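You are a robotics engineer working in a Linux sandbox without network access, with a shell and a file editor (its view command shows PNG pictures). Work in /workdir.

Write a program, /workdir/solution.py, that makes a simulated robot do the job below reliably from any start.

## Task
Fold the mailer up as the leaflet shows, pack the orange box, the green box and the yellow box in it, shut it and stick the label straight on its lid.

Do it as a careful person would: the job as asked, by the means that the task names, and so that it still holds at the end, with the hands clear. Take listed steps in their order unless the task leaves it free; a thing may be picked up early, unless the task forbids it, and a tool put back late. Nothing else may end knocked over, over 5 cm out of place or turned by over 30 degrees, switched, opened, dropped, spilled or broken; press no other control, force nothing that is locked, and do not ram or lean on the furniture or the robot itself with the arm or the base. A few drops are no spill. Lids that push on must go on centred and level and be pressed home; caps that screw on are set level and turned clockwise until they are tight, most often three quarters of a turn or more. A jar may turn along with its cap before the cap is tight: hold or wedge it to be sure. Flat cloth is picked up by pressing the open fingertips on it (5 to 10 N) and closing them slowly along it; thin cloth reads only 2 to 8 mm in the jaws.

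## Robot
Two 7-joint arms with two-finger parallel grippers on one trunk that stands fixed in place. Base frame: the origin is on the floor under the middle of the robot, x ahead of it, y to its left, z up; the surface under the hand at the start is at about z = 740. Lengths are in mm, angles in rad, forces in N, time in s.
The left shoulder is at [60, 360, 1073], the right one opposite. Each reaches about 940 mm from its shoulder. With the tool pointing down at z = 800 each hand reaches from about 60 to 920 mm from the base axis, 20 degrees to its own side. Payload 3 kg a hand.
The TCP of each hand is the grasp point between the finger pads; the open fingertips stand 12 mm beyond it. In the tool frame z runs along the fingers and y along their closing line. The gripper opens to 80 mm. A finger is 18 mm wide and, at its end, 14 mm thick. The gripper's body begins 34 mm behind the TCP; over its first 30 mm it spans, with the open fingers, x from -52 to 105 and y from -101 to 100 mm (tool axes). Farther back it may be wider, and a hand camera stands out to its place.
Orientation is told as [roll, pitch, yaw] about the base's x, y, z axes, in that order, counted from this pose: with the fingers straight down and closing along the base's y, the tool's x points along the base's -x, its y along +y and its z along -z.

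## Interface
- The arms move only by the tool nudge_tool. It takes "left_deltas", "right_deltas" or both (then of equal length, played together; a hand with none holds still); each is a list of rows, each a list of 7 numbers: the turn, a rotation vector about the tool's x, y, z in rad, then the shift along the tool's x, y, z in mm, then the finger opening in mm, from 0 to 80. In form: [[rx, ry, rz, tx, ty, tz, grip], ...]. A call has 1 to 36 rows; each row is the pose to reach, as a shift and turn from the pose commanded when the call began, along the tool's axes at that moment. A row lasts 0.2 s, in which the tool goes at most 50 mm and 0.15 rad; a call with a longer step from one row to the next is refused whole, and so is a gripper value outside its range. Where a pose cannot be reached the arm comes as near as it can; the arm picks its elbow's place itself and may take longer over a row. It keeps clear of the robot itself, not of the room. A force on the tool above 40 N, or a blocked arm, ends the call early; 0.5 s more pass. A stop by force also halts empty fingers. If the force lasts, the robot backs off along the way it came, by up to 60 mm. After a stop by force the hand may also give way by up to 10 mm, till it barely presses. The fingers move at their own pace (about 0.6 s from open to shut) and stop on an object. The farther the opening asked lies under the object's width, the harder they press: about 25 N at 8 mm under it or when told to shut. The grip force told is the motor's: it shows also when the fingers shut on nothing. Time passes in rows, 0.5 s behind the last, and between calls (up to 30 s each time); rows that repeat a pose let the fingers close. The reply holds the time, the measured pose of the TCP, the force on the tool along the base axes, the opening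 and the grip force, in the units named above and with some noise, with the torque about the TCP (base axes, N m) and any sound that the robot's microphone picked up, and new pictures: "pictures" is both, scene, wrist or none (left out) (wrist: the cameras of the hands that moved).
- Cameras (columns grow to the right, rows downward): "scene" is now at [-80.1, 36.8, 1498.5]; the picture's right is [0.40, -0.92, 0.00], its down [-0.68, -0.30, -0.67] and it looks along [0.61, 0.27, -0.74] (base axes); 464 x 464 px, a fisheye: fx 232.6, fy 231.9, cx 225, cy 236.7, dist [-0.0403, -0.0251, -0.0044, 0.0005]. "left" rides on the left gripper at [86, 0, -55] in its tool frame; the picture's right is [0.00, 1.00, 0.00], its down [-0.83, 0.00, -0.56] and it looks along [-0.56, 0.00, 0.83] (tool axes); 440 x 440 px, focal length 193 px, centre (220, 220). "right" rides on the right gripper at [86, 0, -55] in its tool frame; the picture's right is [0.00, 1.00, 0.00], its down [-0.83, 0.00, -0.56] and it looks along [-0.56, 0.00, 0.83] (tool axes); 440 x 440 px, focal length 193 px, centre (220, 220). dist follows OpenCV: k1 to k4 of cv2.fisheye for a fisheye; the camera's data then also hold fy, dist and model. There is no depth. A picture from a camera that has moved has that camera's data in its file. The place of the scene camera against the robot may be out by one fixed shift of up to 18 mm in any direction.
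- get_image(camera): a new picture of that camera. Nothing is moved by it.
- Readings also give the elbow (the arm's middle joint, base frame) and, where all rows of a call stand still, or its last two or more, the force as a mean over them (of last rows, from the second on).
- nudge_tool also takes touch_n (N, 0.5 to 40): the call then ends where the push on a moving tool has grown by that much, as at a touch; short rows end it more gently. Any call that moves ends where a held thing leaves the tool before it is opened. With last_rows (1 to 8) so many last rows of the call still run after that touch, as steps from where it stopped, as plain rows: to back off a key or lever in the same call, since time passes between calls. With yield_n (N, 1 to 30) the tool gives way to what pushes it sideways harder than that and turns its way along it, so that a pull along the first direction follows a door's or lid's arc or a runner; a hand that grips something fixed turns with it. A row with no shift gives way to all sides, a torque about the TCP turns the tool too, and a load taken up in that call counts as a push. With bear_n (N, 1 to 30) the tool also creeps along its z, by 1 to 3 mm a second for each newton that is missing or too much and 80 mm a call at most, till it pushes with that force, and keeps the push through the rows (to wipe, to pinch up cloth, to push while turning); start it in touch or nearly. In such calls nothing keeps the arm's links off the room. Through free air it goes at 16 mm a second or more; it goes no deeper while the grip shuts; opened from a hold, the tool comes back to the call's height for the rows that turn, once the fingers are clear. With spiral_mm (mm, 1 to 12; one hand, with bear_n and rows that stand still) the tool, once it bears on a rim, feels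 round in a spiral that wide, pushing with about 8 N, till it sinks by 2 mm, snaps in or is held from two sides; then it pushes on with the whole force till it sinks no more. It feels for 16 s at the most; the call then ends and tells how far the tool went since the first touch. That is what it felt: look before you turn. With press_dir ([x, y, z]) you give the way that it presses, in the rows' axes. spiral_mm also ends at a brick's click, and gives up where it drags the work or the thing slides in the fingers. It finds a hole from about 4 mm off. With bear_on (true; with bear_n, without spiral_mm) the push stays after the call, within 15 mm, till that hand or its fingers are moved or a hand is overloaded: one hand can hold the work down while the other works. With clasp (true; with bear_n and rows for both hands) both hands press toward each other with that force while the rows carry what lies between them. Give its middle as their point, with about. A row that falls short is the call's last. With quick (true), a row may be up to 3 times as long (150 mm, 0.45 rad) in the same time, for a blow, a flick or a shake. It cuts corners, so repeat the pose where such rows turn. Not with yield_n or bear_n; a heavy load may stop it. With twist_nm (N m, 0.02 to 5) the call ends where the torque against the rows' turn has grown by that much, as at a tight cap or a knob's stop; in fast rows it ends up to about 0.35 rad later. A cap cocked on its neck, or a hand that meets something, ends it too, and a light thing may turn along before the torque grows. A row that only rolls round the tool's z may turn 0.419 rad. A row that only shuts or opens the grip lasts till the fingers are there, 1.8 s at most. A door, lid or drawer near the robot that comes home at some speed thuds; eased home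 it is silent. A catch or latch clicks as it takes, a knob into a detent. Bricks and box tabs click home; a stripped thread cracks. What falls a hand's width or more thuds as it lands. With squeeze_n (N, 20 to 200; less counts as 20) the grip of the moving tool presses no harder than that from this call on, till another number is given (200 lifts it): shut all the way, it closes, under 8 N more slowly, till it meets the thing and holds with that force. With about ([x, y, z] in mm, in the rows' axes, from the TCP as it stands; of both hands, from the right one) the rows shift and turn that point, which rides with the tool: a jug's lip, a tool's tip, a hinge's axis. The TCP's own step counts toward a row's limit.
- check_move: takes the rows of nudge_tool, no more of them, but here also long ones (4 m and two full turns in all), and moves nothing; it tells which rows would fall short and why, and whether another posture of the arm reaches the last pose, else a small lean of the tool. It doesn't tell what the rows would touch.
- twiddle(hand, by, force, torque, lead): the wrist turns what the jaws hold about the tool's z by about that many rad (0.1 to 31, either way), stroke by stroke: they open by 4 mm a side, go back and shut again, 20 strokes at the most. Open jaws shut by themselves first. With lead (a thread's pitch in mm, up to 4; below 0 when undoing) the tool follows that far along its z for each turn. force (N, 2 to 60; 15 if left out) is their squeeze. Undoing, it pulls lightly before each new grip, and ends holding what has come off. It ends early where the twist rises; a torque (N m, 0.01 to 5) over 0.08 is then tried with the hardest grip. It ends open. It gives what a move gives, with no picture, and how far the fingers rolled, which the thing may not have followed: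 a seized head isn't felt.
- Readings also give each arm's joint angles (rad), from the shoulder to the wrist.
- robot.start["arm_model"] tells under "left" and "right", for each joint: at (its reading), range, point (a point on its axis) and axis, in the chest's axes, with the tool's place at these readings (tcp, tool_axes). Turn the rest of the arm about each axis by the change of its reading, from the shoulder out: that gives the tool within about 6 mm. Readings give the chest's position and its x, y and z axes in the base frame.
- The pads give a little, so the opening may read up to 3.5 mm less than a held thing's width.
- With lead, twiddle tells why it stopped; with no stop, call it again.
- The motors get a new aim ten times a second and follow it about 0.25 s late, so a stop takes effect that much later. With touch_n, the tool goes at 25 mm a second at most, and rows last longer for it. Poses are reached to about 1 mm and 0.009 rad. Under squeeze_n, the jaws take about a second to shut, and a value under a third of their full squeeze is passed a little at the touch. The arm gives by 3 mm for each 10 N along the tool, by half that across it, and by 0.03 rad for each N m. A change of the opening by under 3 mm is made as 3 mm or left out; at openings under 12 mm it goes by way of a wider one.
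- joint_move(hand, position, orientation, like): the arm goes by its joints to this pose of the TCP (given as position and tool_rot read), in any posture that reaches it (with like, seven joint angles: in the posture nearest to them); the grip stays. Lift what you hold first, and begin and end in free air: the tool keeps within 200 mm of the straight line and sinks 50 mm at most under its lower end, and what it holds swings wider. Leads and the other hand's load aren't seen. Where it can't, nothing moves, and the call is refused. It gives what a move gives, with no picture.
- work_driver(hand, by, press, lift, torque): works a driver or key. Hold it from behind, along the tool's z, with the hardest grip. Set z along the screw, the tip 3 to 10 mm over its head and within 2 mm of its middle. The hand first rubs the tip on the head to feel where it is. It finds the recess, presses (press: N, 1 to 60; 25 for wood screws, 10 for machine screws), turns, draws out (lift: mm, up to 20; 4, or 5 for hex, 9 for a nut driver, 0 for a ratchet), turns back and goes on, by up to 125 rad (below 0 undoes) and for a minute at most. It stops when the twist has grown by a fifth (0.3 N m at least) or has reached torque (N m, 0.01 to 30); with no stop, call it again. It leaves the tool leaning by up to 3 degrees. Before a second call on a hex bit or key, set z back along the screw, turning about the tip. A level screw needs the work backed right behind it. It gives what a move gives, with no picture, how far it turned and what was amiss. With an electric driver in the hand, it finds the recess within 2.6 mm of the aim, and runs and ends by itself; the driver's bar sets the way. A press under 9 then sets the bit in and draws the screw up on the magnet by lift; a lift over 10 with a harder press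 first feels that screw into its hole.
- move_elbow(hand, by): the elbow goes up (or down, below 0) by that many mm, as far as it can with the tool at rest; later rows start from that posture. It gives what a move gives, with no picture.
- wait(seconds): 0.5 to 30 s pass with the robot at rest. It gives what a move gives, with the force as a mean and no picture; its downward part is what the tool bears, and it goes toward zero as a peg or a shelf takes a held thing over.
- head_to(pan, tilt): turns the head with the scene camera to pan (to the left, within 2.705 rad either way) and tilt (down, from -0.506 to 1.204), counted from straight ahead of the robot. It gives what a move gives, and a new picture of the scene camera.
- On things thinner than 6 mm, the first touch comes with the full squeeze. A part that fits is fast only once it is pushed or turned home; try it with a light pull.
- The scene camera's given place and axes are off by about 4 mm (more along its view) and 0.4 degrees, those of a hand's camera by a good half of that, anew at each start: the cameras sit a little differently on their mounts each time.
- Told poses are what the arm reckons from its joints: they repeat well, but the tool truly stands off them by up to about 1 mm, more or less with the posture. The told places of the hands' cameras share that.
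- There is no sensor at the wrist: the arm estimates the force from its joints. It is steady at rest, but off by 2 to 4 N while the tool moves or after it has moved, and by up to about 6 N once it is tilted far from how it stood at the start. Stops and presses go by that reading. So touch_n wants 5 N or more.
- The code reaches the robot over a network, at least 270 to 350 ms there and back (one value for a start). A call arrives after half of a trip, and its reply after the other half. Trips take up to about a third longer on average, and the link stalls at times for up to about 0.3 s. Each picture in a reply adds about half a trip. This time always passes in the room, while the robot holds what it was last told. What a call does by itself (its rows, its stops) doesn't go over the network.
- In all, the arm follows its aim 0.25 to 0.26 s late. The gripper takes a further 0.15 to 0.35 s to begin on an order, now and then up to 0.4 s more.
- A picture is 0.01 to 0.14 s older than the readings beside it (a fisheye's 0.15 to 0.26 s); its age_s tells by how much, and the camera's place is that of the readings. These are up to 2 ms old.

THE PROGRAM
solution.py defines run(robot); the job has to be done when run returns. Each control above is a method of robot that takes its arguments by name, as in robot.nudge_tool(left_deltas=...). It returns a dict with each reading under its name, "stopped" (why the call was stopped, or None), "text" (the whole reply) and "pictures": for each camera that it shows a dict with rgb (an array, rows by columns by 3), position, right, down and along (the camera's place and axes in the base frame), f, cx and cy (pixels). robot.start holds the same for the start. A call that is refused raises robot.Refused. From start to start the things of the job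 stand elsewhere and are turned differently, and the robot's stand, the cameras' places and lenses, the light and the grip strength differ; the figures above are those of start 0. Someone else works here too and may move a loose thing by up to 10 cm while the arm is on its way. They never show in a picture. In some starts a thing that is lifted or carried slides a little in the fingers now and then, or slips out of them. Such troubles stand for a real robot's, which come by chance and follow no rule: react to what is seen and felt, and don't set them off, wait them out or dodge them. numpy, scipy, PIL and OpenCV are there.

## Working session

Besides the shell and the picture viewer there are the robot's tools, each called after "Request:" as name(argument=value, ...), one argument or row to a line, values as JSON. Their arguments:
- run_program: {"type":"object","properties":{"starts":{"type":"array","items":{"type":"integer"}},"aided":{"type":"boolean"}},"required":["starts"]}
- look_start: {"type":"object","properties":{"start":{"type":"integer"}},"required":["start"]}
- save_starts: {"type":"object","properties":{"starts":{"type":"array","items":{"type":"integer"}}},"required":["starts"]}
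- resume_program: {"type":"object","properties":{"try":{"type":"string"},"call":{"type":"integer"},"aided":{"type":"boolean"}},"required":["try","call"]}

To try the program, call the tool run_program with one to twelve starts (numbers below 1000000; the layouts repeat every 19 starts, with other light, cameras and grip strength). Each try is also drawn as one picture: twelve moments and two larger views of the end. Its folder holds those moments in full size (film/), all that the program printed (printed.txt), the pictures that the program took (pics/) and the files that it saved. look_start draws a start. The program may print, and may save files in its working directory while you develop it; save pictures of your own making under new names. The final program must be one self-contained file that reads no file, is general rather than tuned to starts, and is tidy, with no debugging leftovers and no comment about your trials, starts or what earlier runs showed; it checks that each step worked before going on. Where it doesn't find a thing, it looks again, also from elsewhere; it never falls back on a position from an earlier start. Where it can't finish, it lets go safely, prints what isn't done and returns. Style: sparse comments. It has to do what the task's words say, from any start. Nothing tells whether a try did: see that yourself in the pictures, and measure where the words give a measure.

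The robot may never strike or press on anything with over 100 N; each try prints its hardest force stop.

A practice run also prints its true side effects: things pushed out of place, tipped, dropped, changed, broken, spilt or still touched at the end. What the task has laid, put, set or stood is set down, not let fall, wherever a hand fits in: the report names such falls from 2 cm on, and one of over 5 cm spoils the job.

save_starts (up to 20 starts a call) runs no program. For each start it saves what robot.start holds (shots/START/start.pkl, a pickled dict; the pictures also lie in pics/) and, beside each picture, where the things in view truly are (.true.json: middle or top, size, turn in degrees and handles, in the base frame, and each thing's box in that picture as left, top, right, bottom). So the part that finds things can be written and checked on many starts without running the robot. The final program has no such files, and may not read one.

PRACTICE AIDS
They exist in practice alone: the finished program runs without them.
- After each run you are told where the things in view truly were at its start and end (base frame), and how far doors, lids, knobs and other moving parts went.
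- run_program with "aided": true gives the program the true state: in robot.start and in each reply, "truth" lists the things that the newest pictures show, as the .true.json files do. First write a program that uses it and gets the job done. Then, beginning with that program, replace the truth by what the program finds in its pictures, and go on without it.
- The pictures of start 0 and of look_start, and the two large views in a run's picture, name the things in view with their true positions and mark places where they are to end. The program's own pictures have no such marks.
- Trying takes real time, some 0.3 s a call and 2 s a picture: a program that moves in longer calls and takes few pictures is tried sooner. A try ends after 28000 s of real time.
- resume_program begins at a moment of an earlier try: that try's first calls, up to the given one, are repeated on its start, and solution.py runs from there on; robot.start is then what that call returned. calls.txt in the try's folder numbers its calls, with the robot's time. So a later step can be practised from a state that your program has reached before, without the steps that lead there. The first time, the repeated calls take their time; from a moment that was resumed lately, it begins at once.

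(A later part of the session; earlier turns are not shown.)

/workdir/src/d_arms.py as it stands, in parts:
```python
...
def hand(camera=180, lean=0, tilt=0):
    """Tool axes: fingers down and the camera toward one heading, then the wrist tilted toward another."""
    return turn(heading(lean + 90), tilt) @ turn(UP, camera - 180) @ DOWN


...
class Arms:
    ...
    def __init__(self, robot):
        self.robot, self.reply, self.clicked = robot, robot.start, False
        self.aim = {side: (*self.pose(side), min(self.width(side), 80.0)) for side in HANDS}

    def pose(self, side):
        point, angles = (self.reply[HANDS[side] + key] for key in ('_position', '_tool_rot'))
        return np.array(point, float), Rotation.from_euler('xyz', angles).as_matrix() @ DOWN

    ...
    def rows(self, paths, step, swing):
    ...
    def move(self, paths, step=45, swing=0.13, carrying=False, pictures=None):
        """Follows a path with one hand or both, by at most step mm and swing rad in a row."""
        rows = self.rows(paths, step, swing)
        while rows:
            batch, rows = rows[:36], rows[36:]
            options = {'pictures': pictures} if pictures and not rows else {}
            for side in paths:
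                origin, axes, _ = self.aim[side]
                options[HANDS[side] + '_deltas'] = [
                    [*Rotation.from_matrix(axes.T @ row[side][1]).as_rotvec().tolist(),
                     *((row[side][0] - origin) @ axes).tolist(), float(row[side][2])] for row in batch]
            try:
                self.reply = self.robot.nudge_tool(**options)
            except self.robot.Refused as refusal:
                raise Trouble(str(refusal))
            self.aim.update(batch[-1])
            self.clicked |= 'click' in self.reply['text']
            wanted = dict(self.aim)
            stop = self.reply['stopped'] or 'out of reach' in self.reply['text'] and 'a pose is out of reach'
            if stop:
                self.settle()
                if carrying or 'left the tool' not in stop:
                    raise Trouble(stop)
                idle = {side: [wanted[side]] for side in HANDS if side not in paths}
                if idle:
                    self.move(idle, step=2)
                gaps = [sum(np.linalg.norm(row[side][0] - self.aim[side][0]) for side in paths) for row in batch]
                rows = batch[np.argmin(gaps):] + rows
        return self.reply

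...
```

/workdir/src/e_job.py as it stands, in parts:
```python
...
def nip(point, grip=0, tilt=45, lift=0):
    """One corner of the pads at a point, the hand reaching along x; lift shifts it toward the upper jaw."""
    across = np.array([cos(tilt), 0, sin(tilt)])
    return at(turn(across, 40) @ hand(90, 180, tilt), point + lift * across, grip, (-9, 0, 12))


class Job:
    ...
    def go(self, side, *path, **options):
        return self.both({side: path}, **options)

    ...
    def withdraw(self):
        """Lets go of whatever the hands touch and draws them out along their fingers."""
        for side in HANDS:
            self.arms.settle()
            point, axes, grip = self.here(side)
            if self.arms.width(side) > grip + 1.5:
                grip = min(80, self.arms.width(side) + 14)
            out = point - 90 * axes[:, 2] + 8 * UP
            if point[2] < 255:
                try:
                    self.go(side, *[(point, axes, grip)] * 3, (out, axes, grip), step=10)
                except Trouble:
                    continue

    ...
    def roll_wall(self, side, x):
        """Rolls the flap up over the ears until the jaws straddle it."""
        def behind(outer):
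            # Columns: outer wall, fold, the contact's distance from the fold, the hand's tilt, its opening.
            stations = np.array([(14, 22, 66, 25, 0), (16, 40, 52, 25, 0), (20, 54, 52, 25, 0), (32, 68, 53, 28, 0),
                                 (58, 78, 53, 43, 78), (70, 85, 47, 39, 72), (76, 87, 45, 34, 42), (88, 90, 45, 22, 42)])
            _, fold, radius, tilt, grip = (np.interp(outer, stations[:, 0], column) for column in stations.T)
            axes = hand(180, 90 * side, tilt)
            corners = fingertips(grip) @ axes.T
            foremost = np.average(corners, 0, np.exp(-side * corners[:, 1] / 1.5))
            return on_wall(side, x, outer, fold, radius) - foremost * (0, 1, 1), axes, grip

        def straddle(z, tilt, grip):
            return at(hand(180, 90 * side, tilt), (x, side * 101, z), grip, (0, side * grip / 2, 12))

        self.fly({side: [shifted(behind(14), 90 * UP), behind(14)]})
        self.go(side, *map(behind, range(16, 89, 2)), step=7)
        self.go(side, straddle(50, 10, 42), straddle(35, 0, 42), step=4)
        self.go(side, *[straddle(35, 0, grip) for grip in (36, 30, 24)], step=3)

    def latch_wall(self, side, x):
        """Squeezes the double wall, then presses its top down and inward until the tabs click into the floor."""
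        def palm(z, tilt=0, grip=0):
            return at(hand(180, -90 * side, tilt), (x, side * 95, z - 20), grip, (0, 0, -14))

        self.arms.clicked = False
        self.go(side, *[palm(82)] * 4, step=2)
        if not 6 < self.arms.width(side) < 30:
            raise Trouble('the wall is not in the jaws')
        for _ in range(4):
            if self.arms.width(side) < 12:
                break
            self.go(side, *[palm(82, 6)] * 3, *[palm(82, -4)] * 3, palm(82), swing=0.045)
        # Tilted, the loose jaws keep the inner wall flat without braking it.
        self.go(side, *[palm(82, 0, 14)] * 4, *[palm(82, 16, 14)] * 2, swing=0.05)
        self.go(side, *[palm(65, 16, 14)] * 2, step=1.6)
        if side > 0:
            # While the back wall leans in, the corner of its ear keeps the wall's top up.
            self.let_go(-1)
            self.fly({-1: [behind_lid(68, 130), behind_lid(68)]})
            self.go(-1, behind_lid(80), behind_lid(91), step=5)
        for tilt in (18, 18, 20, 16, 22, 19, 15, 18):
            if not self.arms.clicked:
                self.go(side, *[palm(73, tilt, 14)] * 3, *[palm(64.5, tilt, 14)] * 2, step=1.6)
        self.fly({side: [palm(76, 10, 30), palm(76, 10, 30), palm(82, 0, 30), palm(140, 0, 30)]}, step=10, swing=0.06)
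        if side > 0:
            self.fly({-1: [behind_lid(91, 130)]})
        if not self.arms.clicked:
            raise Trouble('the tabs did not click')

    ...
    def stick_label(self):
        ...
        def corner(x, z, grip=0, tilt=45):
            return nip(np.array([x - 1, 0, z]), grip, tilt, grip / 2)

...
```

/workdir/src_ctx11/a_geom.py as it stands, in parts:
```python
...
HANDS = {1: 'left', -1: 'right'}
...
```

View /workdir/v/a.png

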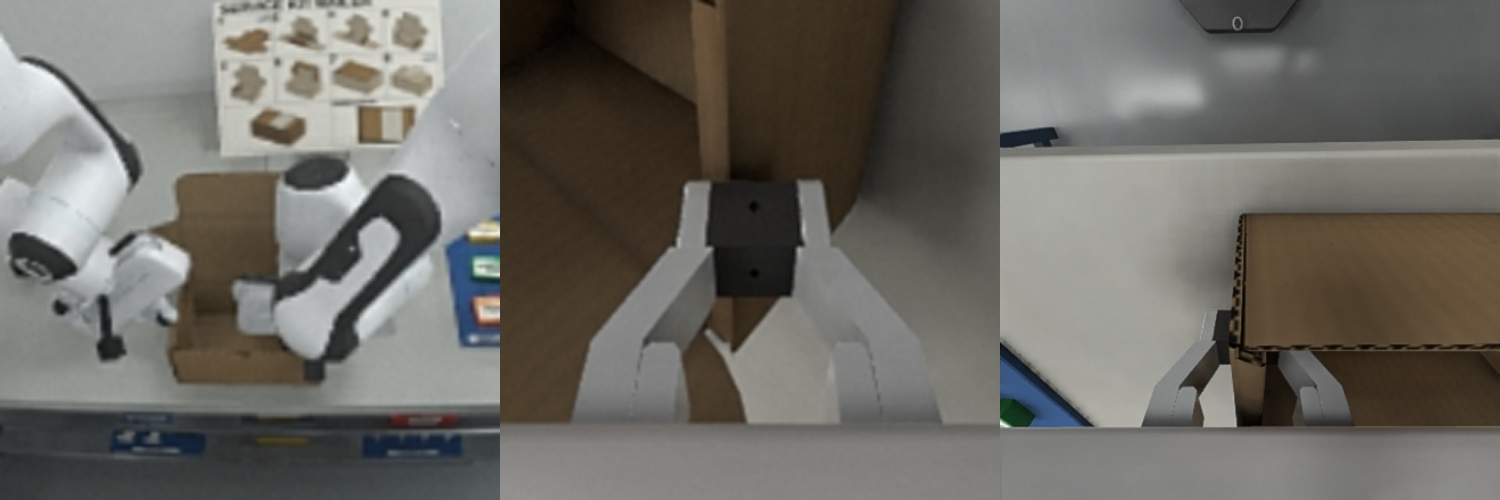

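```bash
cd /workdir && python3 - <<'E'
p='src/e_job.py'; s=open(p).read()
def R(a,b):
    global s
    assert s.count(a)==1,(a,s.count(a)); s=s.replace(a,b)
R('''        """Lets go of whatever the hands touch and draws them out along their fingers."""
        for side in HANDS:
''','''        """Lets go of whatever the hands touch and draws them out along their fingers, the holding hand last."""
        for side in (self.arms.busy, -self.arms.busy):
''')
R('''        self.arms.clicked = False
        self.go(side, *[palm(82)] * 4, step=2)
''','''        self.arms.clicked = False
        if side < 0:
            # The closing jaws may shift the mailer, which would wedge it under a pressing hand.
            self.arms.move({1: [(*self.arms.pose(1), 0)]})
        self.go(side, *[palm(82)] * 4, step=2)
''')
R("for grip in (36, 30, 24)], step=3)","for grip in (36, 30, 24, 20)], step=3)")
R("return nip(np.array([x - 1, 0, z]), grip, tilt, grip / 2)","return nip(np.array([x - 3, 0, z]), grip, tilt, grip / 2)")
open(p,'w').write(s)
p='src/d_arms.py'; s=open(p).read()
R("self.robot, self.reply, self.clicked = robot, robot.start, False","self.robot, self.reply, self.clicked, self.busy = robot, robot.start, False, 1")
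R('''        rows = self.rows(paths, step, swing)
        while rows:''','''        rows, self.busy = self.rows(paths, step, swing), min(paths)
        while rows:''')
open(p,'w').write(s)
E
grep -h "LABEL" runs/09[2-5]_start*/log.txt | awk 'NR>0' | tail -40 | cut -c1-120 | grep -v "815\|816" | head; for r in runs/09[2-5]_start*; do tail -4 $r/log.txt | grep -E "SEEN|LABEL" | cut -c1-100; done
```

```text
   LABEL (431.8,-126.1,0.7) true ([431.0, -130.0, 814.0], -87.0, 2)
   LABEL (429.3,88.5,2.6) true ([428.0, 86.0, 814.0], -85.0, 2)
   LABEL (509.4,-42.8,4.5) true ([508.0, -41.0, 814.0], -89.0, 2)
   LABEL (490.0,16.3,1.8) true ([491.0, 14.0, 814.0], -86.0, 2)
   LABEL (506.8,63.6,-3.6) true ([507.0, 60.0, 814.0], -90.0, 2)
   LABEL (486.1,-133.1,8.1) true ([486.0, -130.0, 814.0], -84.0, 2)
   LABEL (494.0,59.8,13.7) true ([494.0, 63.0, 814.0], -78.0, 2)
   LABEL (449.1,117.3,8.5) true ([449.0, 119.0, 814.0], -84.0, 2)
   SEEN (420.8,83.1,-5.0) true (421.0,82.0,-5.0) tilt 0 ov=0.95 F=91/? B=74/? lid=-28/-27 tuck=0/-16
   SEEN (432.1,-131.2,2.9) true None tilt None ov=0.70 F=90/89 B=91/91 lid=86/92 tuck=83/? lFE=85/? 
   LABEL (431.8,-126.1,0.7) true ([431.0, -130.0, 814.0], -87.0, 2)
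   SEEN (430.1,1.8,-5.2) true (430.0,0.0,-5.0) tilt 0 ov=0.96 F=91/? B=73/? lid=-26/-25 lFE=-19/-19 
   SEEN (446.0,91.7,-4.2) true (446.0,91.0,-4.0) tilt 0 ov=0.96 F=92/? B=74/? lid=-24/-24 tuck=0/-7 
   SEEN (424.7,84.3,5.3) true None tilt None ov=0.72 F=90/89 B=91/91 lid=86/92 tuck=84/? lFE=85/? lB
   LABEL (429.3,88.5,2.6) true ([428.0, 86.0, 814.0], -85.0, 2)
   SEEN (508.7,-40.8,1.6) true None tilt None ov=0.70 F=91/89 B=91/91 lid=86/92 tuck=82/? lFE=85/? l
   LABEL (509.4,-42.8,4.5) true ([508.0, -41.0, 814.0], -89.0, 2)
   SEEN (500.5,8.5,7.0) true None tilt None ov=0.96 F=90/89 B=91/91 lid=86/92 tuck=82/? lFE=85/? lBE
   SEEN (525.8,176.4,-4.6) true (526.0,177.0,-5.0) tilt 0 ov=0.88 F=91/90 B=90/90 lid=-4/-4 lFE=86/?
   NOT SEEN span None true (452.0,54.0,31.0) F=90 lO=90 lT=90 rFE=88 rBE=87 rO=51 rT=52 rI=62
   NOT SEEN span (250, 350) true (452.0,54.0,31.0) F=90 lO=90 lT=90 rFE=88 rBE=87 rO=51 rT=52 rI=62
   SEEN (487.4,14.3,4.4) true None tilt None ov=0.71 F=90/89 B=91/91 lid=86/92 tuck=83/? lFE=85/? lB
   LABEL (490.0,16.3,1.8) true ([491.0, 14.0, 814.0], -86.0, 2)
   SEEN (501.6,59.5,0.1) true None tilt None ov=0.72 F=91/89 B=91/? lid=87/92 tuck=82/? lFE=84/? lBE
   LABEL (506.8,63.6,-3.6) true ([507.0, 60.0, 814.0], -90.0, 2)
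   SEEN (482.4,-129.9,5.5) true None tilt None ov=0.71 F=91/89 B=91/91 lid=87/92 tuck=83/? lFE=85/? 
   LABEL (486.1,-133.1,8.1) true ([486.0, -130.0, 814.0], -84.0, 2)
   SEEN (490.8,63.6,11.1) true None tilt None ov=0.71 F=90/89 B=91/91 lid=87/92 tuck=85/? lFE=86/? l
   LABEL (494.0,59.8,13.7) true ([494.0, 63.0, 814.0], -78.0, 2)
   NOT SEEN span None true (519.0,29.0,-21.0) lFE=91 rFE=88 rBE=89
   NOT SEEN span (250, 350) true (519.0,29.0,-21.0) lFE=91 rFE=88 rBE=89
   SEEN (445.2,118.4,6.5) true None tilt None ov=0.72 F=90/89 B=91/91 lid=86/92 tuck=83/? lFE=85/? l
   LABEL (449.1,117.3,8.5) true ([449.0, 119.0, 814.0], -84.0, 2)
   SEEN (502.2,-3.0,1.3) true (503.0,-1.0,1.0) tilt 0 ov=0.93 F=92/? B=89/? lFE=86/? lBE=84/? lO=91/
```

```bash
cd /workdir && IK=1 timeout 500 python3 mock2.py 10 2>&1 | tail -12; python3 build.py; cat br.sh
```

```text
== start 10
    find the things (550, 70)
    lay the blank square (500, 130)
    fold in the left ears (485, 110)
time 623 calls 269
#!/bin/bash
# brief report of runs: ./br.sh 095
for d in /workdir/runs/$1*; do echo "### $(basename $d) $(tail -1 $d/log.txt | cut -c1-100)"; awk '/^==/{h=$0; n=0} /WITHDRAW|REFUSED|STOP.*(limit|thud|block)|NOT SEEN.*\(250|SWING.* [3-9]0|PACKED.*False|reach/{if(h){print h; h=""}; print} /overview/{} ' $d/log.txt | sed 's/stopped in row/row/; s/the force on the tool passed its limit at/F/; s/(the readin.*//; s/attempt:[0-9]* //g; s/ go:[0-9]*//; s/ both:[0-9]* move:[0-9]*//; s/<lambda>:[0-9]* //' | cut -c1-${2:-170}; done
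```

Request:
run_program(
  starts=[19,23,26,27,34,35,36,37,24,28,29],
  aided=true,
)

```text
start 19: the program ran to its end; ended at 1036 s after 284 calls; force stops 0; side effects: none; picture: runs/104_start19/film.png
truly, at the start (base frame, mm): mailer middle [523.0, 65.0, 741.0], turned -95.0 degrees; orange box middle [584.0, -273.0, 756.0], turned -84.0 degrees; mailer inside top [527.0, 64.0, 743.0], turned -95.0 degrees; green box middle [668.0, -269.0, 756.0], turned -91.0 degrees; yellow box middle [752.0, -264.0, 756.0], turned -85.0 degrees; label middle [661.0, 444.0, 815.0], turned -91.0 degrees; service kit board middle [669.0, -268.0, 744.0], turned -87.0 degrees; mailer left inner wall middle [540.0, 278.0, 741.0], turned to 0.0 degrees (shut 90.0, open 0.0); mailer left wall top middle [537.0, 239.0, 741.0], turned to 0.0 degrees (shut 90.0, open 0.0); label feeder middle [687.0, 444.0, 777.0], turned -91.0 degrees; mailer left outer wall middle [534.0, 199.0, 741.0], turned to 0.0 degrees (shut 90.0, open 0.0); mailer left back ear middle [629.0, 179.0, 741.0], turned to 0.0 degrees (shut 90.0, open 0.0); mailer right inner wall middle [506.0, -149.0, 741.0], turned to 0.0 degrees (shut 90.0, open 0.0); mailer right wall top middle [509.0, -110.0, 741.0], turned to 0.0 degrees (shut 90.0, open 0.0); mailer left lid wing middle [726.0, 163.0, 741.0], turned to 0.0 degrees (shut 90.0, open 0.0); mailer left front ear middle [437.0, 195.0, 741.0], turned to -0.0 degrees (shut 90.0, open 0.0)
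truly, at the end (base frame, mm): label middle [483.0, 75.0, 814.0], turned -87.0 degrees; service kit board middle [669.0, -268.0, 744.0], turned -87.0 degrees; label feeder middle [687.0, 444.0, 777.0], turned -91.0 degrees; mailer left wall top middle [476.0, 171.0, 815.0], turned to 86.1 degrees (shut 90.0, open 0.0); mailer right wall top middle [487.0, -19.0, 815.0], turned to 79.9 degrees (shut 90.0, open 0.0); mailer left outer wall middle [476.0, 174.0, 778.0], turned to 89.6 degrees (shut 90.0, open 0.0); mailer right outer wall middle [487.0, -23.0, 778.0], turned to 89.7 degrees (shut 90.0, open 0.0); mailer left lid wing middle [478.0, 163.0, 785.0], turned to 89.7 degrees (shut 90.0, open 0.0); mailer left inner wall middle [476.0, 167.0, 779.0], turned to 93.4 degrees (shut 90.0, open 0.0); mailer right inner wall middle [487.0, -16.0, 780.0], turned to 99.5 degrees (shut 90.0, open 0.0); mailer lid middle [482.0, 76.0, 812.0], turned to 91.5 degrees (shut 90.0, open 0.0); mailer back wall middle [542.0, 79.0, 778.0], turned to 90.7 degrees (shut 90.0, open 0.0); mailer front wall middle [420.0, 72.0, 778.0], turned to 89.4 degrees (shut 90.0, open 0.0)
truly, parts that move: mailer left inner wall turns from 90 (shut) to 0 (open) degrees: 0 at the start, 0 to 133.8 on the way, 93.4 at the end; mailer left wall top turns from 90 (shut) to 0 (open) degrees: 0 at the start, -0.9 to 89.8 on the way, 86.1 at the end; mailer left outer wall turns from 90 (shut) to 0 (open) degrees: 0 at the start, -1.2 to 90.5 on the way, 89.6 at the end; mailer left back ear turns from 90 (shut) to 0 (open) degrees: 0 at the start, -19.6 to 146 on the way, 89.6 at the end; mailer right inner wall turns from 90 (shut) to 0 (open) degrees: 0 at the start, 0 to 133.4 on the way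, 99.5 at the end; mailer right wall top turns from 90 (shut) to 0 (open) degrees: 0 at the start, -0.9 to 81.2 on the way, 79.9 at the end; mailer left lid wing turns from 90 (shut) to 0 (open) degrees: 0 at the start, -0.5 to 154.5 on the way, 89.7 at the end; mailer left front ear turns from 90 (shut) to 0 (open) degrees: -0 at the start, -48.8 to 149.9 on the way, 89.6 at the end
done

start 23: the program ran to its end; ended at 1060 s after 302 calls; force stops 1, the hardest at 40 N; side effects: none; picture: runs/104_start23/film.png
truly, at the start (base frame, mm): mailer middle [518.0, 72.0, 741.0], turned -101.0 degrees; orange box middle [513.0, -297.0, 756.0], turned -102.0 degrees; mailer inside top [522.0, 71.0, 743.0], turned -101.0 degrees; green box middle [594.0, -318.0, 756.0], turned -109.0 degrees; yellow box middle [676.0, -340.0, 756.0], turned -103.0 degrees; label middle [610.0, 390.0, 815.0], turned -115.0 degrees; mailer left back ear middle [637.0, 173.0, 741.0], turned to 0.0 degrees (shut 90.0, open 0.0); mailer left lid wing middle [731.0, 145.0, 741.0], turned to 0.0 degrees (shut 90.0, open 0.0); mailer left outer wall middle [545.0, 204.0, 741.0], turned to 0.0 degrees (shut 90.0, open 0.0); mailer back wall middle [614.0, 52.0, 741.0], turned to -0.0 degrees (shut 90.0, open 0.0); mailer left wall top middle [553.0, 243.0, 741.0], turned to 0.0 degrees (shut 90.0, open 0.0); service kit board middle [595.0, -319.0, 744.0], turned -105.0 degrees; mailer left inner wall middle [561.0, 282.0, 741.0], turned to 0.0 degrees (shut 90.0, open 0.0); mailer lid middle [709.0, 33.0, 741.0], turned to -0.0 degrees (shut 90.0, open 0.0); mailer right inner wall middle [476.0, -138.0, 741.0], turned to 0.0 degrees (shut 90.0, open 0.0);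 label feeder middle [634.0, 379.0, 777.0], turned -115.0 degrees
truly, at the end (base frame, mm): label middle [429.0, 34.0, 814.0], turned -89.0 degrees; mailer left wall top middle [428.0, 131.0, 814.0], turned to 91.0 degrees (shut 90.0, open 0.0); mailer left lid wing middle [430.0, 123.0, 785.0], turned to 90.3 degrees (shut 90.0, open 0.0); mailer left outer wall middle [428.0, 135.0, 778.0], turned to 89.6 degrees (shut 90.0, open 0.0); mailer left inner wall middle [428.0, 127.0, 778.0], turned to 88.4 degrees (shut 90.0, open 0.0); mailer lid middle [431.0, 36.0, 812.0], turned to 91.5 degrees (shut 90.0, open 0.0); mailer back wall middle [492.0, 37.0, 778.0], turned to 90.7 degrees (shut 90.0, open 0.0); service kit board middle [595.0, -319.0, 744.0], turned -105.0 degrees; mailer front wall middle [369.0, 35.0, 778.0], turned to 89.4 degrees (shut 90.0, open 0.0); label feeder middle [634.0, 379.0, 777.0], turned -115.0 degrees; mailer right wall top middle [433.0, -59.0, 814.0], turned to 90.5 degrees (shut 90.0, open 0.0); mailer right outer wall middle [433.0, -62.0, 778.0], turned to 89.6 degrees (shut 90.0, open 0.0); mailer right inner wall middle [433.0, -55.0, 778.0], turned to 89.0 degrees (shut 90.0, open 0.0)
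truly, parts that move: mailer left back ear turns from 90 (shut) to 0 (open) degrees: 0 at the start, -18.3 to 146.1 on the way, 89.6 at the end; mailer left lid wing turns from 90 (shut) to 0 (open) degrees: 0 at the start, -1.5 to 154.9 on the way, 90.3 at the end; mailer left outer wall turns from 90 (shut) to 0 (open) degrees: 0 at the start, -0.6 to 90.4 on the way, 89.6 at the end; mailer back wall turns from 90 (shut) to 0 (open) degrees: -0 at the start, -0 to 144.1 on the way, 90.7 at the end; mailer left wall top turns from 90 (shut) to 0 (open) degrees: 0 at the start, -0.9 to 94.8 on the way, 91 at the end; mailer left inner wall turns from 90 (shut) to 0 (open) degrees: 0 at the start, 0 to 132.7 on the way, 88.4 at the end; mailer lid turns from 90 (shut) to 0 (open) degrees: -0 at the start, -2.2 to 91.5 on the way, 91.5 at the end; mailer right inner wall turns from 90 (shut) to 0 (open) degrees: 0 at the start, 0 to 135.3 on the way, 89 at the end
done

start 26: the program ran to its end; ended at 1029 s after 281 calls; force stops 0; side effects: none; picture: runs/104_start26/film.png
truly, at the start (base frame, mm): mailer middle [571.0, -93.0, 741.0], turned -115.0 degrees; orange box middle [587.0, -420.0, 756.0], turned -79.0 degrees; mailer inside top [574.0, -95.0, 743.0], turned -115.0 degrees; green box middle [670.0, -408.0, 756.0], turned -86.0 degrees; yellow box middle [753.0, -395.0, 756.0], turned -80.0 degrees; label middle [662.0, 282.0, 815.0], turned -86.0 degrees; mailer right inner wall middle [479.0, -287.0, 741.0], turned to 0.0 degrees (shut 90.0, open 0.0); mailer right wall top middle [495.0, -251.0, 741.0], turned to 0.0 degrees (shut 90.0, open 0.0); mailer right outer wall middle [513.0, -215.0, 741.0], turned to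 0.0 degrees (shut 90.0, open 0.0); mailer right back ear middle [605.0, -246.0, 741.0], turned to 0.0 degrees (shut 90.0, open 0.0); mailer right front ear middle [431.0, -163.0, 741.0], turned to -0.0 degrees (shut 90.0, open 0.0); mailer front wall middle [482.0, -51.0, 741.0], turned to 0.0 degrees (shut 90.0, open 0.0); mailer left front ear middle [536.0, 59.0, 741.0], turned to -0.0 degrees (shut 90.0, open 0.0); service kit board middle [671.0, -408.0, 744.0], turned -82.0 degrees; mailer right lid wing middle [697.0, -280.0, 741.0], turned to 0.0 degrees (shut 90.0, open 0.0); mailer left outer wall middle [629.0, 28.0, 741.0], turned to 0.0 degrees (shut 90.0, open 0.0)
truly, at the end (base frame, mm): label middle [486.0, -86.0, 814.0], turned -87.0 degrees; mailer right wall top middle [490.0, -180.0, 815.0], turned to 80.3 degrees (shut 90.0, open 0.0); mailer right lid wing middle [491.0, -171.0, 785.0], turned to 91.4 degrees (shut 90.0, open 0.0); mailer right outer wall middle [490.0, -183.0, 778.0], turned to 89.7 degrees (shut 90.0, open 0.0); mailer right inner wall middle [490.0, -176.0, 780.0], turned to 99.1 degrees (shut 90.0, open 0.0); mailer lid middle [486.0, -85.0, 812.0], turned to 91.5 degrees (shut 90.0, open 0.0); mailer back wall middle [546.0, -82.0, 778.0], turned to 90.7 degrees (shut 90.0, open 0.0); mailer front wall middle [423.0, -88.0, 778.0], turned to 89.4 degrees (shut 90.0, open 0.0); label feeder middle [688.0, 284.0, 777.0], turned -86.0 degrees; service kit board middle [671.0, -408.0, 744.0], turned -82.0 degrees; mailer left wall top middle [481.0, 10.0, 815.0], turned to 78.1 degrees (shut 90.0, open 0.0); mailer left outer wall middle [481.0, 13.0, 778.0], turned to 89.7 degrees (shut 90.0, open 0.0); mailer left inner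 wall middle [481.0, 6.0, 780.0], turned to 101.3 degrees (shut 90.0, open 0.0)
truly, parts that move: mailer right inner wall turns from 90 (shut) to 0 (open) degrees: 0 at the start, 0 to 131.4 on the way, 99.1 at the end; mailer right wall top turns from 90 (shut) to 0 (open) degrees: 0 at the start, -1 to 80.8 on the way, 80.3 at the end; mailer right outer wall turns from 90 (shut) to 0 (open) degrees: 0 at the start, -3.1 to 90.5 on the way, 89.7 at the end; mailer right back ear turns from 90 (shut) to 0 (open) degrees: 0 at the start, -19.8 to 145.8 on the way, 89.6 at the end; mailer right front ear turns from 90 (shut) to 0 (open) degrees: -0 at the start, -44.8 to 152.3 on the way, 89.6 at the end; mailer front wall turns from 90 (shut) to 0 (open) degrees: 0 at the start, 0 to 152.6 on the way, 89.4 at the end; mailer left front ear turns from 90 (shut) to 0 (open) degrees: -0 at the start, -44.8 to 148.5 on the way, 89.6 at the end; mailer right lid wing turns from 90 (shut) to 0 (open) degrees: 0 at the start, -3.6 to 156.1 on the way, 91.4 at the end
done

start 27: the program ran to its end; ended at 1004 s after 277 calls; force stops 0; side effects: none; picture: runs/104_start27/film.png
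truly, at the start (base frame, mm): mailer middle [518.0, -83.0, 741.0], turned -77.0 degrees; orange box middle [575.0, -469.0, 756.0], turned -56.0 degrees; mailer inside top [521.0, -82.0, 743.0], turned -77.0 degrees; green box middle [647.0, -426.0, 756.0], turned -63.0 degrees; yellow box middle [720.0, -383.0, 756.0], turned -57.0 degrees; label middle [647.0, 320.0, 815.0], turned -73.0 degrees; mailer left back ear middle [585.0, 58.0, 741.0], turned to 0.0 degrees (shut 90.0, open 0.0); mailer left lid wing middle [683.0, 71.0, 741.0], turned to 0.0 degrees (shut 90.0, open 0.0); mailer left wall top middle [480.0, 88.0, 741.0], turned to 0.0 degrees (shut 90.0, open 0.0); mailer left inner wall middle [471.0, 126.0, 741.0], turned to 0.0 degrees (shut 90.0, open 0.0); mailer left outer wall middle [488.0, 49.0, 741.0], turned to 0.0 degrees (shut 90.0, open 0.0); label feeder middle [672.0, 328.0, 777.0], turned -73.0 degrees; service kit board middle [648.0, -426.0, 744.0], turned -59.0 degrees; mailer back wall middle [613.0, -62.0, 741.0], turned to -0.0 degrees (shut 90.0, open 0.0); mailer lid middle [707.0, -41.0, 741.0], turned to -0.0 degrees (shut 90.0, open 0.0); mailer right inner wall middle [564.0, -292.0, 741.0], turned to 0.0 degrees (shut 90.0, open 0.0)
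truly, at the end (base frame, mm): label middle [479.0, -50.0, 814.0], turned -81.0 degrees; mailer right wall top middle [498.0, -144.0, 815.0], turned to 84.1 degrees (shut 90.0, open 0.0); mailer right lid wing middle [498.0, -135.0, 785.0], turned to 90.5 degrees (shut 90.0, open 0.0); mailer right outer wall middle [498.0, -147.0, 778.0], turned to 89.7 degrees (shut 90.0, open 0.0); mailer right inner wall middle [497.0, -140.0, 779.0], turned to 95.3 degrees (shut 90.0, open 0.0); mailer lid middle [483.0, -50.0, 812.0], turned to 91.5 degrees (shut 90.0, open 0.0); mailer front wall middle [422.0, -59.0, 778.0], turned to 89.4 degrees (shut 90.0, open 0.0); mailer back wall middle [543.0, -40.0, 778.0], turned to 90.7 degrees (shut 90.0, open 0.0); label feeder middle [672.0, 328.0, 777.0], turned -73.0 degrees; mailer left wall top middle [468.0, 44.0, 815.0], turned to 82.4 degrees (shut 90.0, open 0.0); service kit board middle [648.0, -426.0, 744.0], turned -59.0 degrees; mailer left outer wall middle [467.0, 48.0, 778.0], turned to 89.7 degrees (shut 90.0, open 0.0); mailer left lid wing middle [471.0, 37.0, 785.0], turned to 89.3 degrees (shut 90.0, open 0.0); mailer left inner wall middle [468.0, 41.0, 779.0], turned to 97.0 degrees (shut 90.0, open 0.0)
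truly, parts that move: mailer left back ear turns from 90 (shut) to 0 (open) degrees: 0 at the start, -19.2 to 145.4 on the way, 89.6 at the end; mailer left lid wing turns from 90 (shut) to 0 (open) degrees: 0 at the start, -0.1 to 154.8 on the way, 89.3 at the end; mailer left wall top turns from 90 (shut) to 0 (open) degrees: 0 at the start, -1 to 85.2 on the way, 82.4 at the end; mailer left inner wall turns from 90 (shut) to 0 (open) degrees: 0 at the start, 0 to 133.2 on the way, 97 at the end; mailer left outer wall turns from 90 (shut) to 0 (open) degrees: 0 at the start, -0.3 to 90.4 on the way, 89.7 at the end; mailer back wall turns from 90 (shut) to 0 (open) degrees: -0 at the start, -0 to 144.5 on the way, 90.7 at the end; mailer lid turns from 90 (shut) to 0 (open) degrees: -0 at the start, -2.8 to 91.5 on the way, 91.5 at the end; mailer right inner wall turns from 90 (shut) to 0 (open) degrees: 0 at the start, 0 to 132.8 on the way, 95.3 at the end
done

start 34: the program ran to its end; ended at 1017 s after 283 calls; force stops 0; side effects: none; picture: runs/104_start34/film.png
truly, at the start (base frame, mm): mailer middle [575.0, -66.0, 741.0], turned -57.0 degrees; orange box middle [749.0, -385.0, 756.0], turned 89.0 degrees; mailer inside top [578.0, -64.0, 743.0], turned -57.0 degrees; green box middle [665.0, -380.0, 756.0], turned 82.0 degrees; yellow box middle [581.0, -374.0, 756.0], turned 88.0 degrees; label middle [658.0, 339.0, 815.0], turned -90.0 degrees; mailer left lid wing middle [675.0, 137.0, 741.0], turned to 0.0 degrees (shut 90.0, open 0.0); mailer left back ear middle [588.0, 90.0, 741.0], turned to 0.0 degrees (shut 90.0, open 0.0); label feeder middle [684.0, 339.0, 777.0], turned -90.0 degrees; mailer lid middle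 [737.0, 41.0, 741.0], turned to -0.0 degrees (shut 90.0, open 0.0); mailer left wall top middle [479.0, 80.0, 741.0], turned to 0.0 degrees (shut 90.0, open 0.0); mailer left outer wall middle [501.0, 47.0, 741.0], turned to 0.0 degrees (shut 90.0, open 0.0); mailer left inner wall middle [457.0, 113.0, 741.0], turned to 0.0 degrees (shut 90.0, open 0.0); mailer back wall middle [657.0, -12.0, 741.0], turned to -0.0 degrees (shut 90.0, open 0.0); mailer tuck flap middle [815.0, 92.0, 741.0], turned to -0.0 degrees (shut 90.0, open 0.0); mailer left front ear middle [427.0, -17.0, 741.0], turned to -0.0 degrees (shut 90.0, open 0.0)
truly, at the end (base frame, mm): label middle [482.0, -30.0, 814.0], turned -83.0 degrees; service kit board middle [664.0, -380.0, 744.0], turned 86.0 degrees; label feeder middle [684.0, 339.0, 777.0], turned -90.0 degrees; mailer right wall top middle [492.0, -125.0, 814.0], turned to 93.5 degrees (shut 90.0, open 0.0); mailer left wall top middle [470.0, 64.0, 815.0], turned to 77.8 degrees (shut 90.0, open 0.0); mailer right outer wall middle [493.0, -128.0, 778.0], turned to 89.6 degrees (shut 90.0, open 0.0); mailer left outer wall middle [470.0, 67.0, 778.0], turned to 89.7 degrees (shut 90.0, open 0.0); mailer left inner wall middle [471.0, 60.0, 780.0], turned to 101.5 degrees (shut 90.0, open 0.0); mailer right inner wall middle [492.0, -121.0, 778.0], turned to 85.9 degrees (shut 90.0, open 0.0); mailer lid middle [482.0, -30.0, 812.0], turned to 91.5 degrees (shut 90.0, open 0.0); mailer back wall middle [542.0, -23.0, 778.0], turned to 90.7 degrees (shut 90.0, open 0.0); mailer front wall middle [420.0, -37.0, 778.0], turned to 89.4 degrees (shut 90.0, open 0.0)
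truly, parts that move: mailer left lid wing turns from 90 (shut) to 0 (open) degrees: 0 at the start, 0 to 156.2 on the way, 89.2 at the end; mailer left back ear turns from 90 (shut) to 0 (open) degrees: 0 at the start, -19.3 to 146 on the way, 89.6 at the end; mailer lid turns from 90 (shut) to 0 (open) degrees: -0 at the start, -3.3 to 91.5 on the way, 91.5 at the end; mailer left wall top turns from 90 (shut) to 0 (open) degrees: 0 at the start, -1 to 82 on the way, 77.8 at the end; mailer left outer wall turns from 90 (shut) to 0 (open) degrees: 0 at the start, -0.1 to 90.4 on the way, 89.7 at the end; mailer left inner wall turns from 90 (shut) to 0 (open) degrees: 0 at the start, 0 to 134.8 on the way, 101.5 at the end; mailer back wall turns from 90 (shut) to 0 (open) degrees: -0 at the start, -0 to 144.5 on the way, 90.7 at the end; mailer tuck flap turns from 90 (shut) to 0 (open) degrees: -0 at the start, -1.2 to 116 on the way, 88.6 at the end
done

start 35: the program ran to its end; ended at 1023 s after 288 calls; force stops 0; side effects: none; picture: runs/104_start35/film.png
truly, at the start (base frame, mm): mailer middle [466.0, 105.0, 741.0], turned -108.0 degrees; orange box middle [458.0, -298.0, 756.0], turned -60.0 degrees; mailer inside top [470.0, 104.0, 743.0], turned -108.0 degrees; green box middle [533.0, -259.0, 756.0], turned -67.0 degrees; yellow box middle [608.0, -221.0, 756.0], turned -61.0 degrees; label middle [607.0, 449.0, 815.0], turned -100.0 degrees; service kit board middle [534.0, -259.0, 744.0], turned -63.0 degrees; mailer left back ear middle [596.0, 192.0, 741.0], turned to 0.0 degrees (shut 90.0, open 0.0); mailer left lid wing middle [687.0, 154.0, 741.0], turned to 0.0 degrees (shut 90.0, open 0.0); mailer left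 wall top middle [521.0, 272.0, 741.0], turned to 0.0 degrees (shut 90.0, open 0.0); mailer right lid wing middle [616.0, -64.0, 741.0], turned to 0.0 degrees (shut 90.0, open 0.0); mailer left inner wall middle [533.0, 309.0, 741.0], turned to 0.0 degrees (shut 90.0, open 0.0); label feeder middle [633.0, 444.0, 777.0], turned -100.0 degrees; mailer left outer wall middle [508.0, 234.0, 741.0], turned to 0.0 degrees (shut 90.0, open 0.0); mailer right inner wall middle [400.0, -98.0, 741.0], turned to 0.0 degrees (shut 90.0, open 0.0); mailer right back ear middle [520.0, -41.0, 741.0], turned to 0.0 degrees (shut 90.0, open 0.0)
truly, at the end (base frame, mm): label middle [455.0, 78.0, 814.0], turned -88.0 degrees; service kit board middle [534.0, -259.0, 744.0], turned -63.0 degrees; label feeder middle [633.0, 444.0, 777.0], turned -100.0 degrees; mailer left wall top middle [451.0, 173.0, 814.0], turned to 91.3 degrees (shut 90.0, open 0.0); mailer right wall top middle [460.0, -17.0, 814.0], turned to 92.8 degrees (shut 90.0, open 0.0); mailer left outer wall middle [450.0, 177.0, 778.0], turned to 89.6 degrees (shut 90.0, open 0.0); mailer right outer wall middle [460.0, -20.0, 778.0], turned to 89.6 degrees (shut 90.0, open 0.0); mailer left lid wing middle [453.0, 165.0, 785.0], turned to 89.9 degrees (shut 90.0, open 0.0); mailer left inner wall middle [451.0, 170.0, 778.0], turned to 88.1 degrees (shut 90.0, open 0.0); mailer right inner wall middle [460.0, -13.0, 778.0], turned to 86.7 degrees (shut 90.0, open 0.0); mailer lid middle [456.0, 78.0, 812.0], turned to 91.5 degrees (shut 90.0, open 0.0); mailer back wall middle [516.0, 81.0, 778.0], turned to 90.7 degrees (shut 90.0, open 0.0); mailer front wall middle [393.0, 75.0, 778.0], turned to 89.4 degrees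 (shut 90.0, open 0.0)
truly, parts that move: mailer left back ear turns from 90 (shut) to 0 (open) degrees: 0 at the start, -18.4 to 145 on the way, 89.5 at the end; mailer left lid wing turns from 90 (shut) to 0 (open) degrees: 0 at the start, -1.4 to 154.7 on the way, 89.9 at the end; mailer left wall top turns from 90 (shut) to 0 (open) degrees: 0 at the start, -1 to 94.9 on the way, 91.3 at the end; mailer right lid wing turns from 90 (shut) to 0 (open) degrees: 0 at the start, -3.7 to 155.3 on the way, 89.9 at the end; mailer left inner wall turns from 90 (shut) to 0 (open) degrees: 0 at the start, 0 to 132.7 on the way, 88.1 at the end; mailer left outer wall turns from 90 (shut) to 0 (open) degrees: 0 at the start, -0.5 to 90.5 on the way, 89.6 at the end; mailer right inner wall turns from 90 (shut) to 0 (open) degrees: 0 at the start, 0 to 134.7 on the way, 86.7 at the end; mailer right back ear turns from 90 (shut) to 0 (open) degrees: 0 at the start, -18.4 to 151 on the way, 89.6 at the end
done

start 36: the program ran to its end; ended at 1052 s after 294 calls; force stops 0; side effects: none; picture: runs/104_start36/film.png
truly, at the start (base frame, mm): mailer middle [444.0, 102.0, 741.0], turned -114.0 degrees; orange box middle [624.0, -317.0, 756.0], turned 86.0 degrees; mailer inside top [448.0, 100.0, 743.0], turned -114.0 degrees; green box middle [540.0, -308.0, 756.0], turned 79.0 degrees; yellow box middle [457.0, -298.0, 756.0], turned 85.0 degrees; label middle [558.0, 428.0, 815.0], turned -85.0 degrees; label feeder middle [584.0, 431.0, 777.0], turned -85.0 degrees; mailer left inner wall middle [531.0, 298.0, 741.0], turned to 0.0 degrees (shut 90.0, open 0.0); mailer left wall top middle [515.0, 262.0, 741.0], turned to 0.0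 degrees (shut 90.0, open 0.0); mailer left back ear middle [582.0, 175.0, 741.0], turned to 0.0 degrees (shut 90.0, open 0.0); mailer left outer wall middle [499.0, 225.0, 741.0], turned to 0.0 degrees (shut 90.0, open 0.0); service kit board middle [539.0, -308.0, 744.0], turned 83.0 degrees; mailer left lid wing middle [668.0, 128.0, 741.0], turned to 0.0 degrees (shut 90.0, open 0.0); mailer left front ear middle [405.0, 253.0, 741.0], turned to -0.0 degrees (shut 90.0, open 0.0); mailer back wall middle [534.0, 62.0, 741.0], turned to -0.0 degrees (shut 90.0, open 0.0); mailer lid middle [622.0, 23.0, 741.0], turned to -0.0 degrees (shut 90.0, open 0.0)
truly, at the end (base frame, mm): label middle [421.0, 62.0, 814.0], turned -89.0 degrees; label feeder middle [584.0, 431.0, 777.0], turned -85.0 degrees; service kit board middle [539.0, -308.0, 744.0], turned 83.0 degrees; mailer left wall top middle [418.0, 159.0, 814.0], turned to 92.9 degrees (shut 90.0, open 0.0); mailer right wall top middle [421.0, -31.0, 815.0], turned to 79.6 degrees (shut 90.0, open 0.0); mailer left outer wall middle [418.0, 162.0, 778.0], turned to 89.6 degrees (shut 90.0, open 0.0); mailer right outer wall middle [421.0, -35.0, 778.0], turned to 89.7 degrees (shut 90.0, open 0.0); mailer left lid wing middle [420.0, 150.0, 785.0], turned to 90.6 degrees (shut 90.0, open 0.0); mailer left inner wall middle [418.0, 155.0, 778.0], turned to 86.5 degrees (shut 90.0, open 0.0); mailer right inner wall middle [420.0, -28.0, 780.0], turned to 99.8 degrees (shut 90.0, open 0.0); mailer lid middle [420.0, 64.0, 812.0], turned to 91.5 degrees (shut 90.0, open 0.0); mailer back wall middle [480.0, 65.0, 778.0], turned to 90.7 degrees (shut 90.0, open 0.0); mailer front wall middle [357.0, 63.0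, 778.0], turned to 89.4 degrees (shut 90.0, open 0.0)
truly, parts that move: mailer left inner wall turns from 90 (shut) to 0 (open) degrees: 0 at the start, 0 to 129.9 on the way, 86.5 at the end; mailer left wall top turns from 90 (shut) to 0 (open) degrees: 0 at the start, -1 to 94.9 on the way, 92.9 at the end; mailer left back ear turns from 90 (shut) to 0 (open) degrees: 0 at the start, -18.5 to 148 on the way, 89.5 at the end; mailer left outer wall turns from 90 (shut) to 0 (open) degrees: 0 at the start, -1 to 90.4 on the way, 89.6 at the end; mailer left lid wing turns from 90 (shut) to 0 (open) degrees: 0 at the start, -1.5 to 155.8 on the way, 90.6 at the end; mailer left front ear turns from 90 (shut) to 0 (open) degrees: -0 at the start, -51.7 to 149.6 on the way, 89.6 at the end; mailer back wall turns from 90 (shut) to 0 (open) degrees: -0 at the start, -0 to 144.2 on the way, 90.7 at the end; mailer lid turns from 90 (shut) to 0 (open) degrees: -0 at the start, -3.1 to 91.5 on the way, 91.5 at the end
done

start 37: the program ran to its end; ended at 1069 s after 302 calls; force stops 0; side effects: none; picture: runs/104_start37/film.png
truly, at the start (base frame, mm): mailer middle [458.0, -22.0, 741.0], turned -111.0 degrees; orange box middle [477.0, -478.0, 756.0], turned -51.0 degrees; mailer inside top [462.0, -24.0, 743.0], turned -111.0 degrees; green box middle [544.0, -428.0, 756.0], turned -58.0 degrees; yellow box middle [612.0, -379.0, 756.0], turned -52.0 degrees; label middle [531.0, 312.0, 815.0], turned -85.0 degrees; service kit board middle [545.0, -428.0, 744.0], turned -54.0 degrees; mailer left outer wall middle [506.0, 104.0, 741.0], turned to 0.0 degrees (shut 90.0, open 0.0); mailer left wall top middle [520.0, 141.0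, 741.0], turned to 0.0 degrees (shut 90.0, open 0.0); mailer left front ear middle [412.0, 127.0, 741.0], turned to -0.0 degrees (shut 90.0, open 0.0); mailer left back ear middle [592.0, 58.0, 741.0], turned to 0.0 degrees (shut 90.0, open 0.0); mailer front wall middle [367.0, 13.0, 741.0], turned to 0.0 degrees (shut 90.0, open 0.0); mailer back wall middle [550.0, -57.0, 741.0], turned to -0.0 degrees (shut 90.0, open 0.0); mailer left inner wall middle [534.0, 178.0, 741.0], turned to 0.0 degrees (shut 90.0, open 0.0); mailer left lid wing middle [681.0, 16.0, 741.0], turned to 0.0 degrees (shut 90.0, open 0.0); mailer right inner wall middle [383.0, -222.0, 741.0], turned to 0.0 degrees (shut 90.0, open 0.0)
truly, at the end (base frame, mm): label middle [446.0, -107.0, 814.0], turned -87.0 degrees; mailer left wall top middle [442.0, -12.0, 815.0], turned to 79.8 degrees (shut 90.0, open 0.0); mailer left lid wing middle [444.0, -20.0, 785.0], turned to 89.7 degrees (shut 90.0, open 0.0); mailer left outer wall middle [442.0, -9.0, 778.0], turned to 89.7 degrees (shut 90.0, open 0.0); mailer left inner wall middle [442.0, -16.0, 780.0], turned to 99.5 degrees (shut 90.0, open 0.0); mailer lid middle [447.0, -107.0, 812.0], turned to 91.5 degrees (shut 90.0, open 0.0); service kit board middle [545.0, -428.0, 744.0], turned -54.0 degrees; mailer back wall middle [507.0, -104.0, 778.0], turned to 90.7 degrees (shut 90.0, open 0.0); mailer front wall middle [385.0, -110.0, 778.0], turned to 89.4 degrees (shut 90.0, open 0.0); label feeder middle [556.0, 315.0, 777.0], turned -85.0 degrees; mailer right wall top middle [451.0, -202.0, 814.0], turned to 93.5 degrees (shut 90.0, open 0.0); mailer right outer wall middle [451.0, -205.0, 778.0], turned to 89.6 degrees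 (shut 90.0, open 0.0); mailer right inner wall middle [451.0, -198.0, 778.0], turned to 85.9 degrees (shut 90.0, open 0.0)
truly, parts that move: mailer left outer wall turns from 90 (shut) to 0 (open) degrees: 0 at the start, -0.6 to 90.4 on the way, 89.7 at the end; mailer left wall top turns from 90 (shut) to 0 (open) degrees: 0 at the start, -0.9 to 84.2 on the way, 79.8 at the end; mailer left front ear turns from 90 (shut) to 0 (open) degrees: -0 at the start, -42.3 to 144.5 on the way, 89.6 at the end; mailer left back ear turns from 90 (shut) to 0 (open) degrees: 0 at the start, -19.4 to 143 on the way, 89.6 at the end; mailer front wall turns from 90 (shut) to 0 (open) degrees: 0 at the start, 0 to 151.9 on the way, 89.4 at the end; mailer back wall turns from 90 (shut) to 0 (open) degrees: -0 at the start, -0 to 144.5 on the way, 90.7 at the end; mailer left inner wall turns from 90 (shut) to 0 (open) degrees: 0 at the start, 0 to 136.2 on the way, 99.5 at the end; mailer left lid wing turns from 90 (shut) to 0 (open) degrees: 0 at the start, -0.6 to 153.3 on the way, 89.7 at the end
done

start 24: the program ran to its end; ended at 1089 s after 302 calls; force stops 0; side effects: none; picture: runs/104_start24/film.png
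truly, at the start (base frame, mm): mailer middle [454.0, 56.0, 741.0], turned -129.0 degrees; orange box middle [655.0, -366.0, 756.0], turned 61.0 degrees; mailer inside top [458.0, 54.0, 743.0], turned -129.0 degrees; green box middle [584.0, -322.0, 756.0], turned 54.0 degrees; yellow box middle [512.0, -278.0, 756.0], turned 60.0 degrees; label middle [552.0, 417.0, 815.0], turned -109.0 degrees; mailer left outer wall middle [540.0, 161.0, 741.0], turned to 0.0 degrees (shut 90.0, open 0.0); service kit board middle [583.0, -322.0, 744.0], turned 58.0 degrees; mailer left wall top middle [565.0, 192.0, 741.0], turned to 0.0 degrees (shut 90.0, open 0.0); mailer left back ear middle [607.0, 90.0, 741.0], turned to 0.0 degrees (shut 90.0, open 0.0); mailer left inner wall middle [589.0, 222.0, 741.0], turned to 0.0 degrees (shut 90.0, open 0.0); mailer left front ear middle [457.0, 212.0, 741.0], turned to -0.0 degrees (shut 90.0, open 0.0); mailer back wall middle [531.0, -6.0, 741.0], turned to -0.0 degrees (shut 90.0, open 0.0); mailer right lid wing middle [533.0, -155.0, 741.0], turned to 0.0 degrees (shut 90.0, open 0.0); mailer front wall middle [379.0, 118.0, 741.0], turned to 0.0 degrees (shut 90.0, open 0.0); mailer left lid wing middle [678.0, 22.0, 741.0], turned to 0.0 degrees (shut 90.0, open 0.0)
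truly, at the end (base frame, mm): label middle [422.0, 56.0, 814.0], turned -86.0 degrees; label feeder middle [577.0, 409.0, 777.0], turned -109.0 degrees; service kit board middle [583.0, -322.0, 744.0], turned 58.0 degrees; mailer left wall top middle [415.0, 151.0, 815.0], turned to 80.6 degrees (shut 90.0, open 0.0); mailer right wall top middle [428.0, -39.0, 815.0], turned to 85.2 degrees (shut 90.0, open 0.0); mailer left outer wall middle [415.0, 154.0, 778.0], turned to 89.7 degrees (shut 90.0, open 0.0); mailer right outer wall middle [428.0, -42.0, 778.0], turned to 89.6 degrees (shut 90.0, open 0.0); mailer left inner wall middle [416.0, 147.0, 780.0], turned to 98.7 degrees (shut 90.0, open 0.0); mailer left lid wing middle [417.0, 143.0, 785.0], turned to 90.3 degrees (shut 90.0, open 0.0); mailer right inner wall middle [428.0, -35.0, 779.0], turned to 94.3 degrees (shut 90.0, open 0.0); mailer lid middle [422.0, 56.0, 812.0], turned to 91.5 degrees (shut 90.0, open 0.0); mailer back wall middle [483.0, 60.0, 778.0], turned to 90.7 degrees (shut 90.0, open 0.0); mailer front wall middle [360.0, 52.0, 778.0], turned to 89.4 degrees (shut 90.0, open 0.0)
truly, parts that move: mailer left outer wall turns from 90 (shut) to 0 (open) degrees: 0 at the start, -1.1 to 90.4 on the way, 89.7 at the end; mailer left wall top turns from 90 (shut) to 0 (open) degrees: 0 at the start, -1 to 84.6 on the way, 80.6 at the end; mailer left back ear turns from 90 (shut) to 0 (open) degrees: 0 at the start, -18.8 to 150 on the way, 89.6 at the end; mailer left inner wall turns from 90 (shut) to 0 (open) degrees: 0 at the start, 0 to 127.9 on the way, 98.7 at the end; mailer left front ear turns from 90 (shut) to 0 (open) degrees: -0 at the start, -50 to 146.4 on the way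, 89.6 at the end; mailer back wall turns from 90 (shut) to 0 (open) degrees: -0 at the start, -0 to 144.3 on the way, 90.7 at the end; mailer right lid wing turns from 90 (shut) to 0 (open) degrees: 0 at the start, -2.9 to 154.9 on the way, 90.1 at the end; mailer front wall turns from 90 (shut) to 0 (open) degrees: 0 at the start, 0 to 152.6 on the way, 89.4 at the end
done

start 28: the program ran to its end; ended at 1136 s after 318 calls; force stops 0; side effects: none; picture: runs/104_start28/film.png
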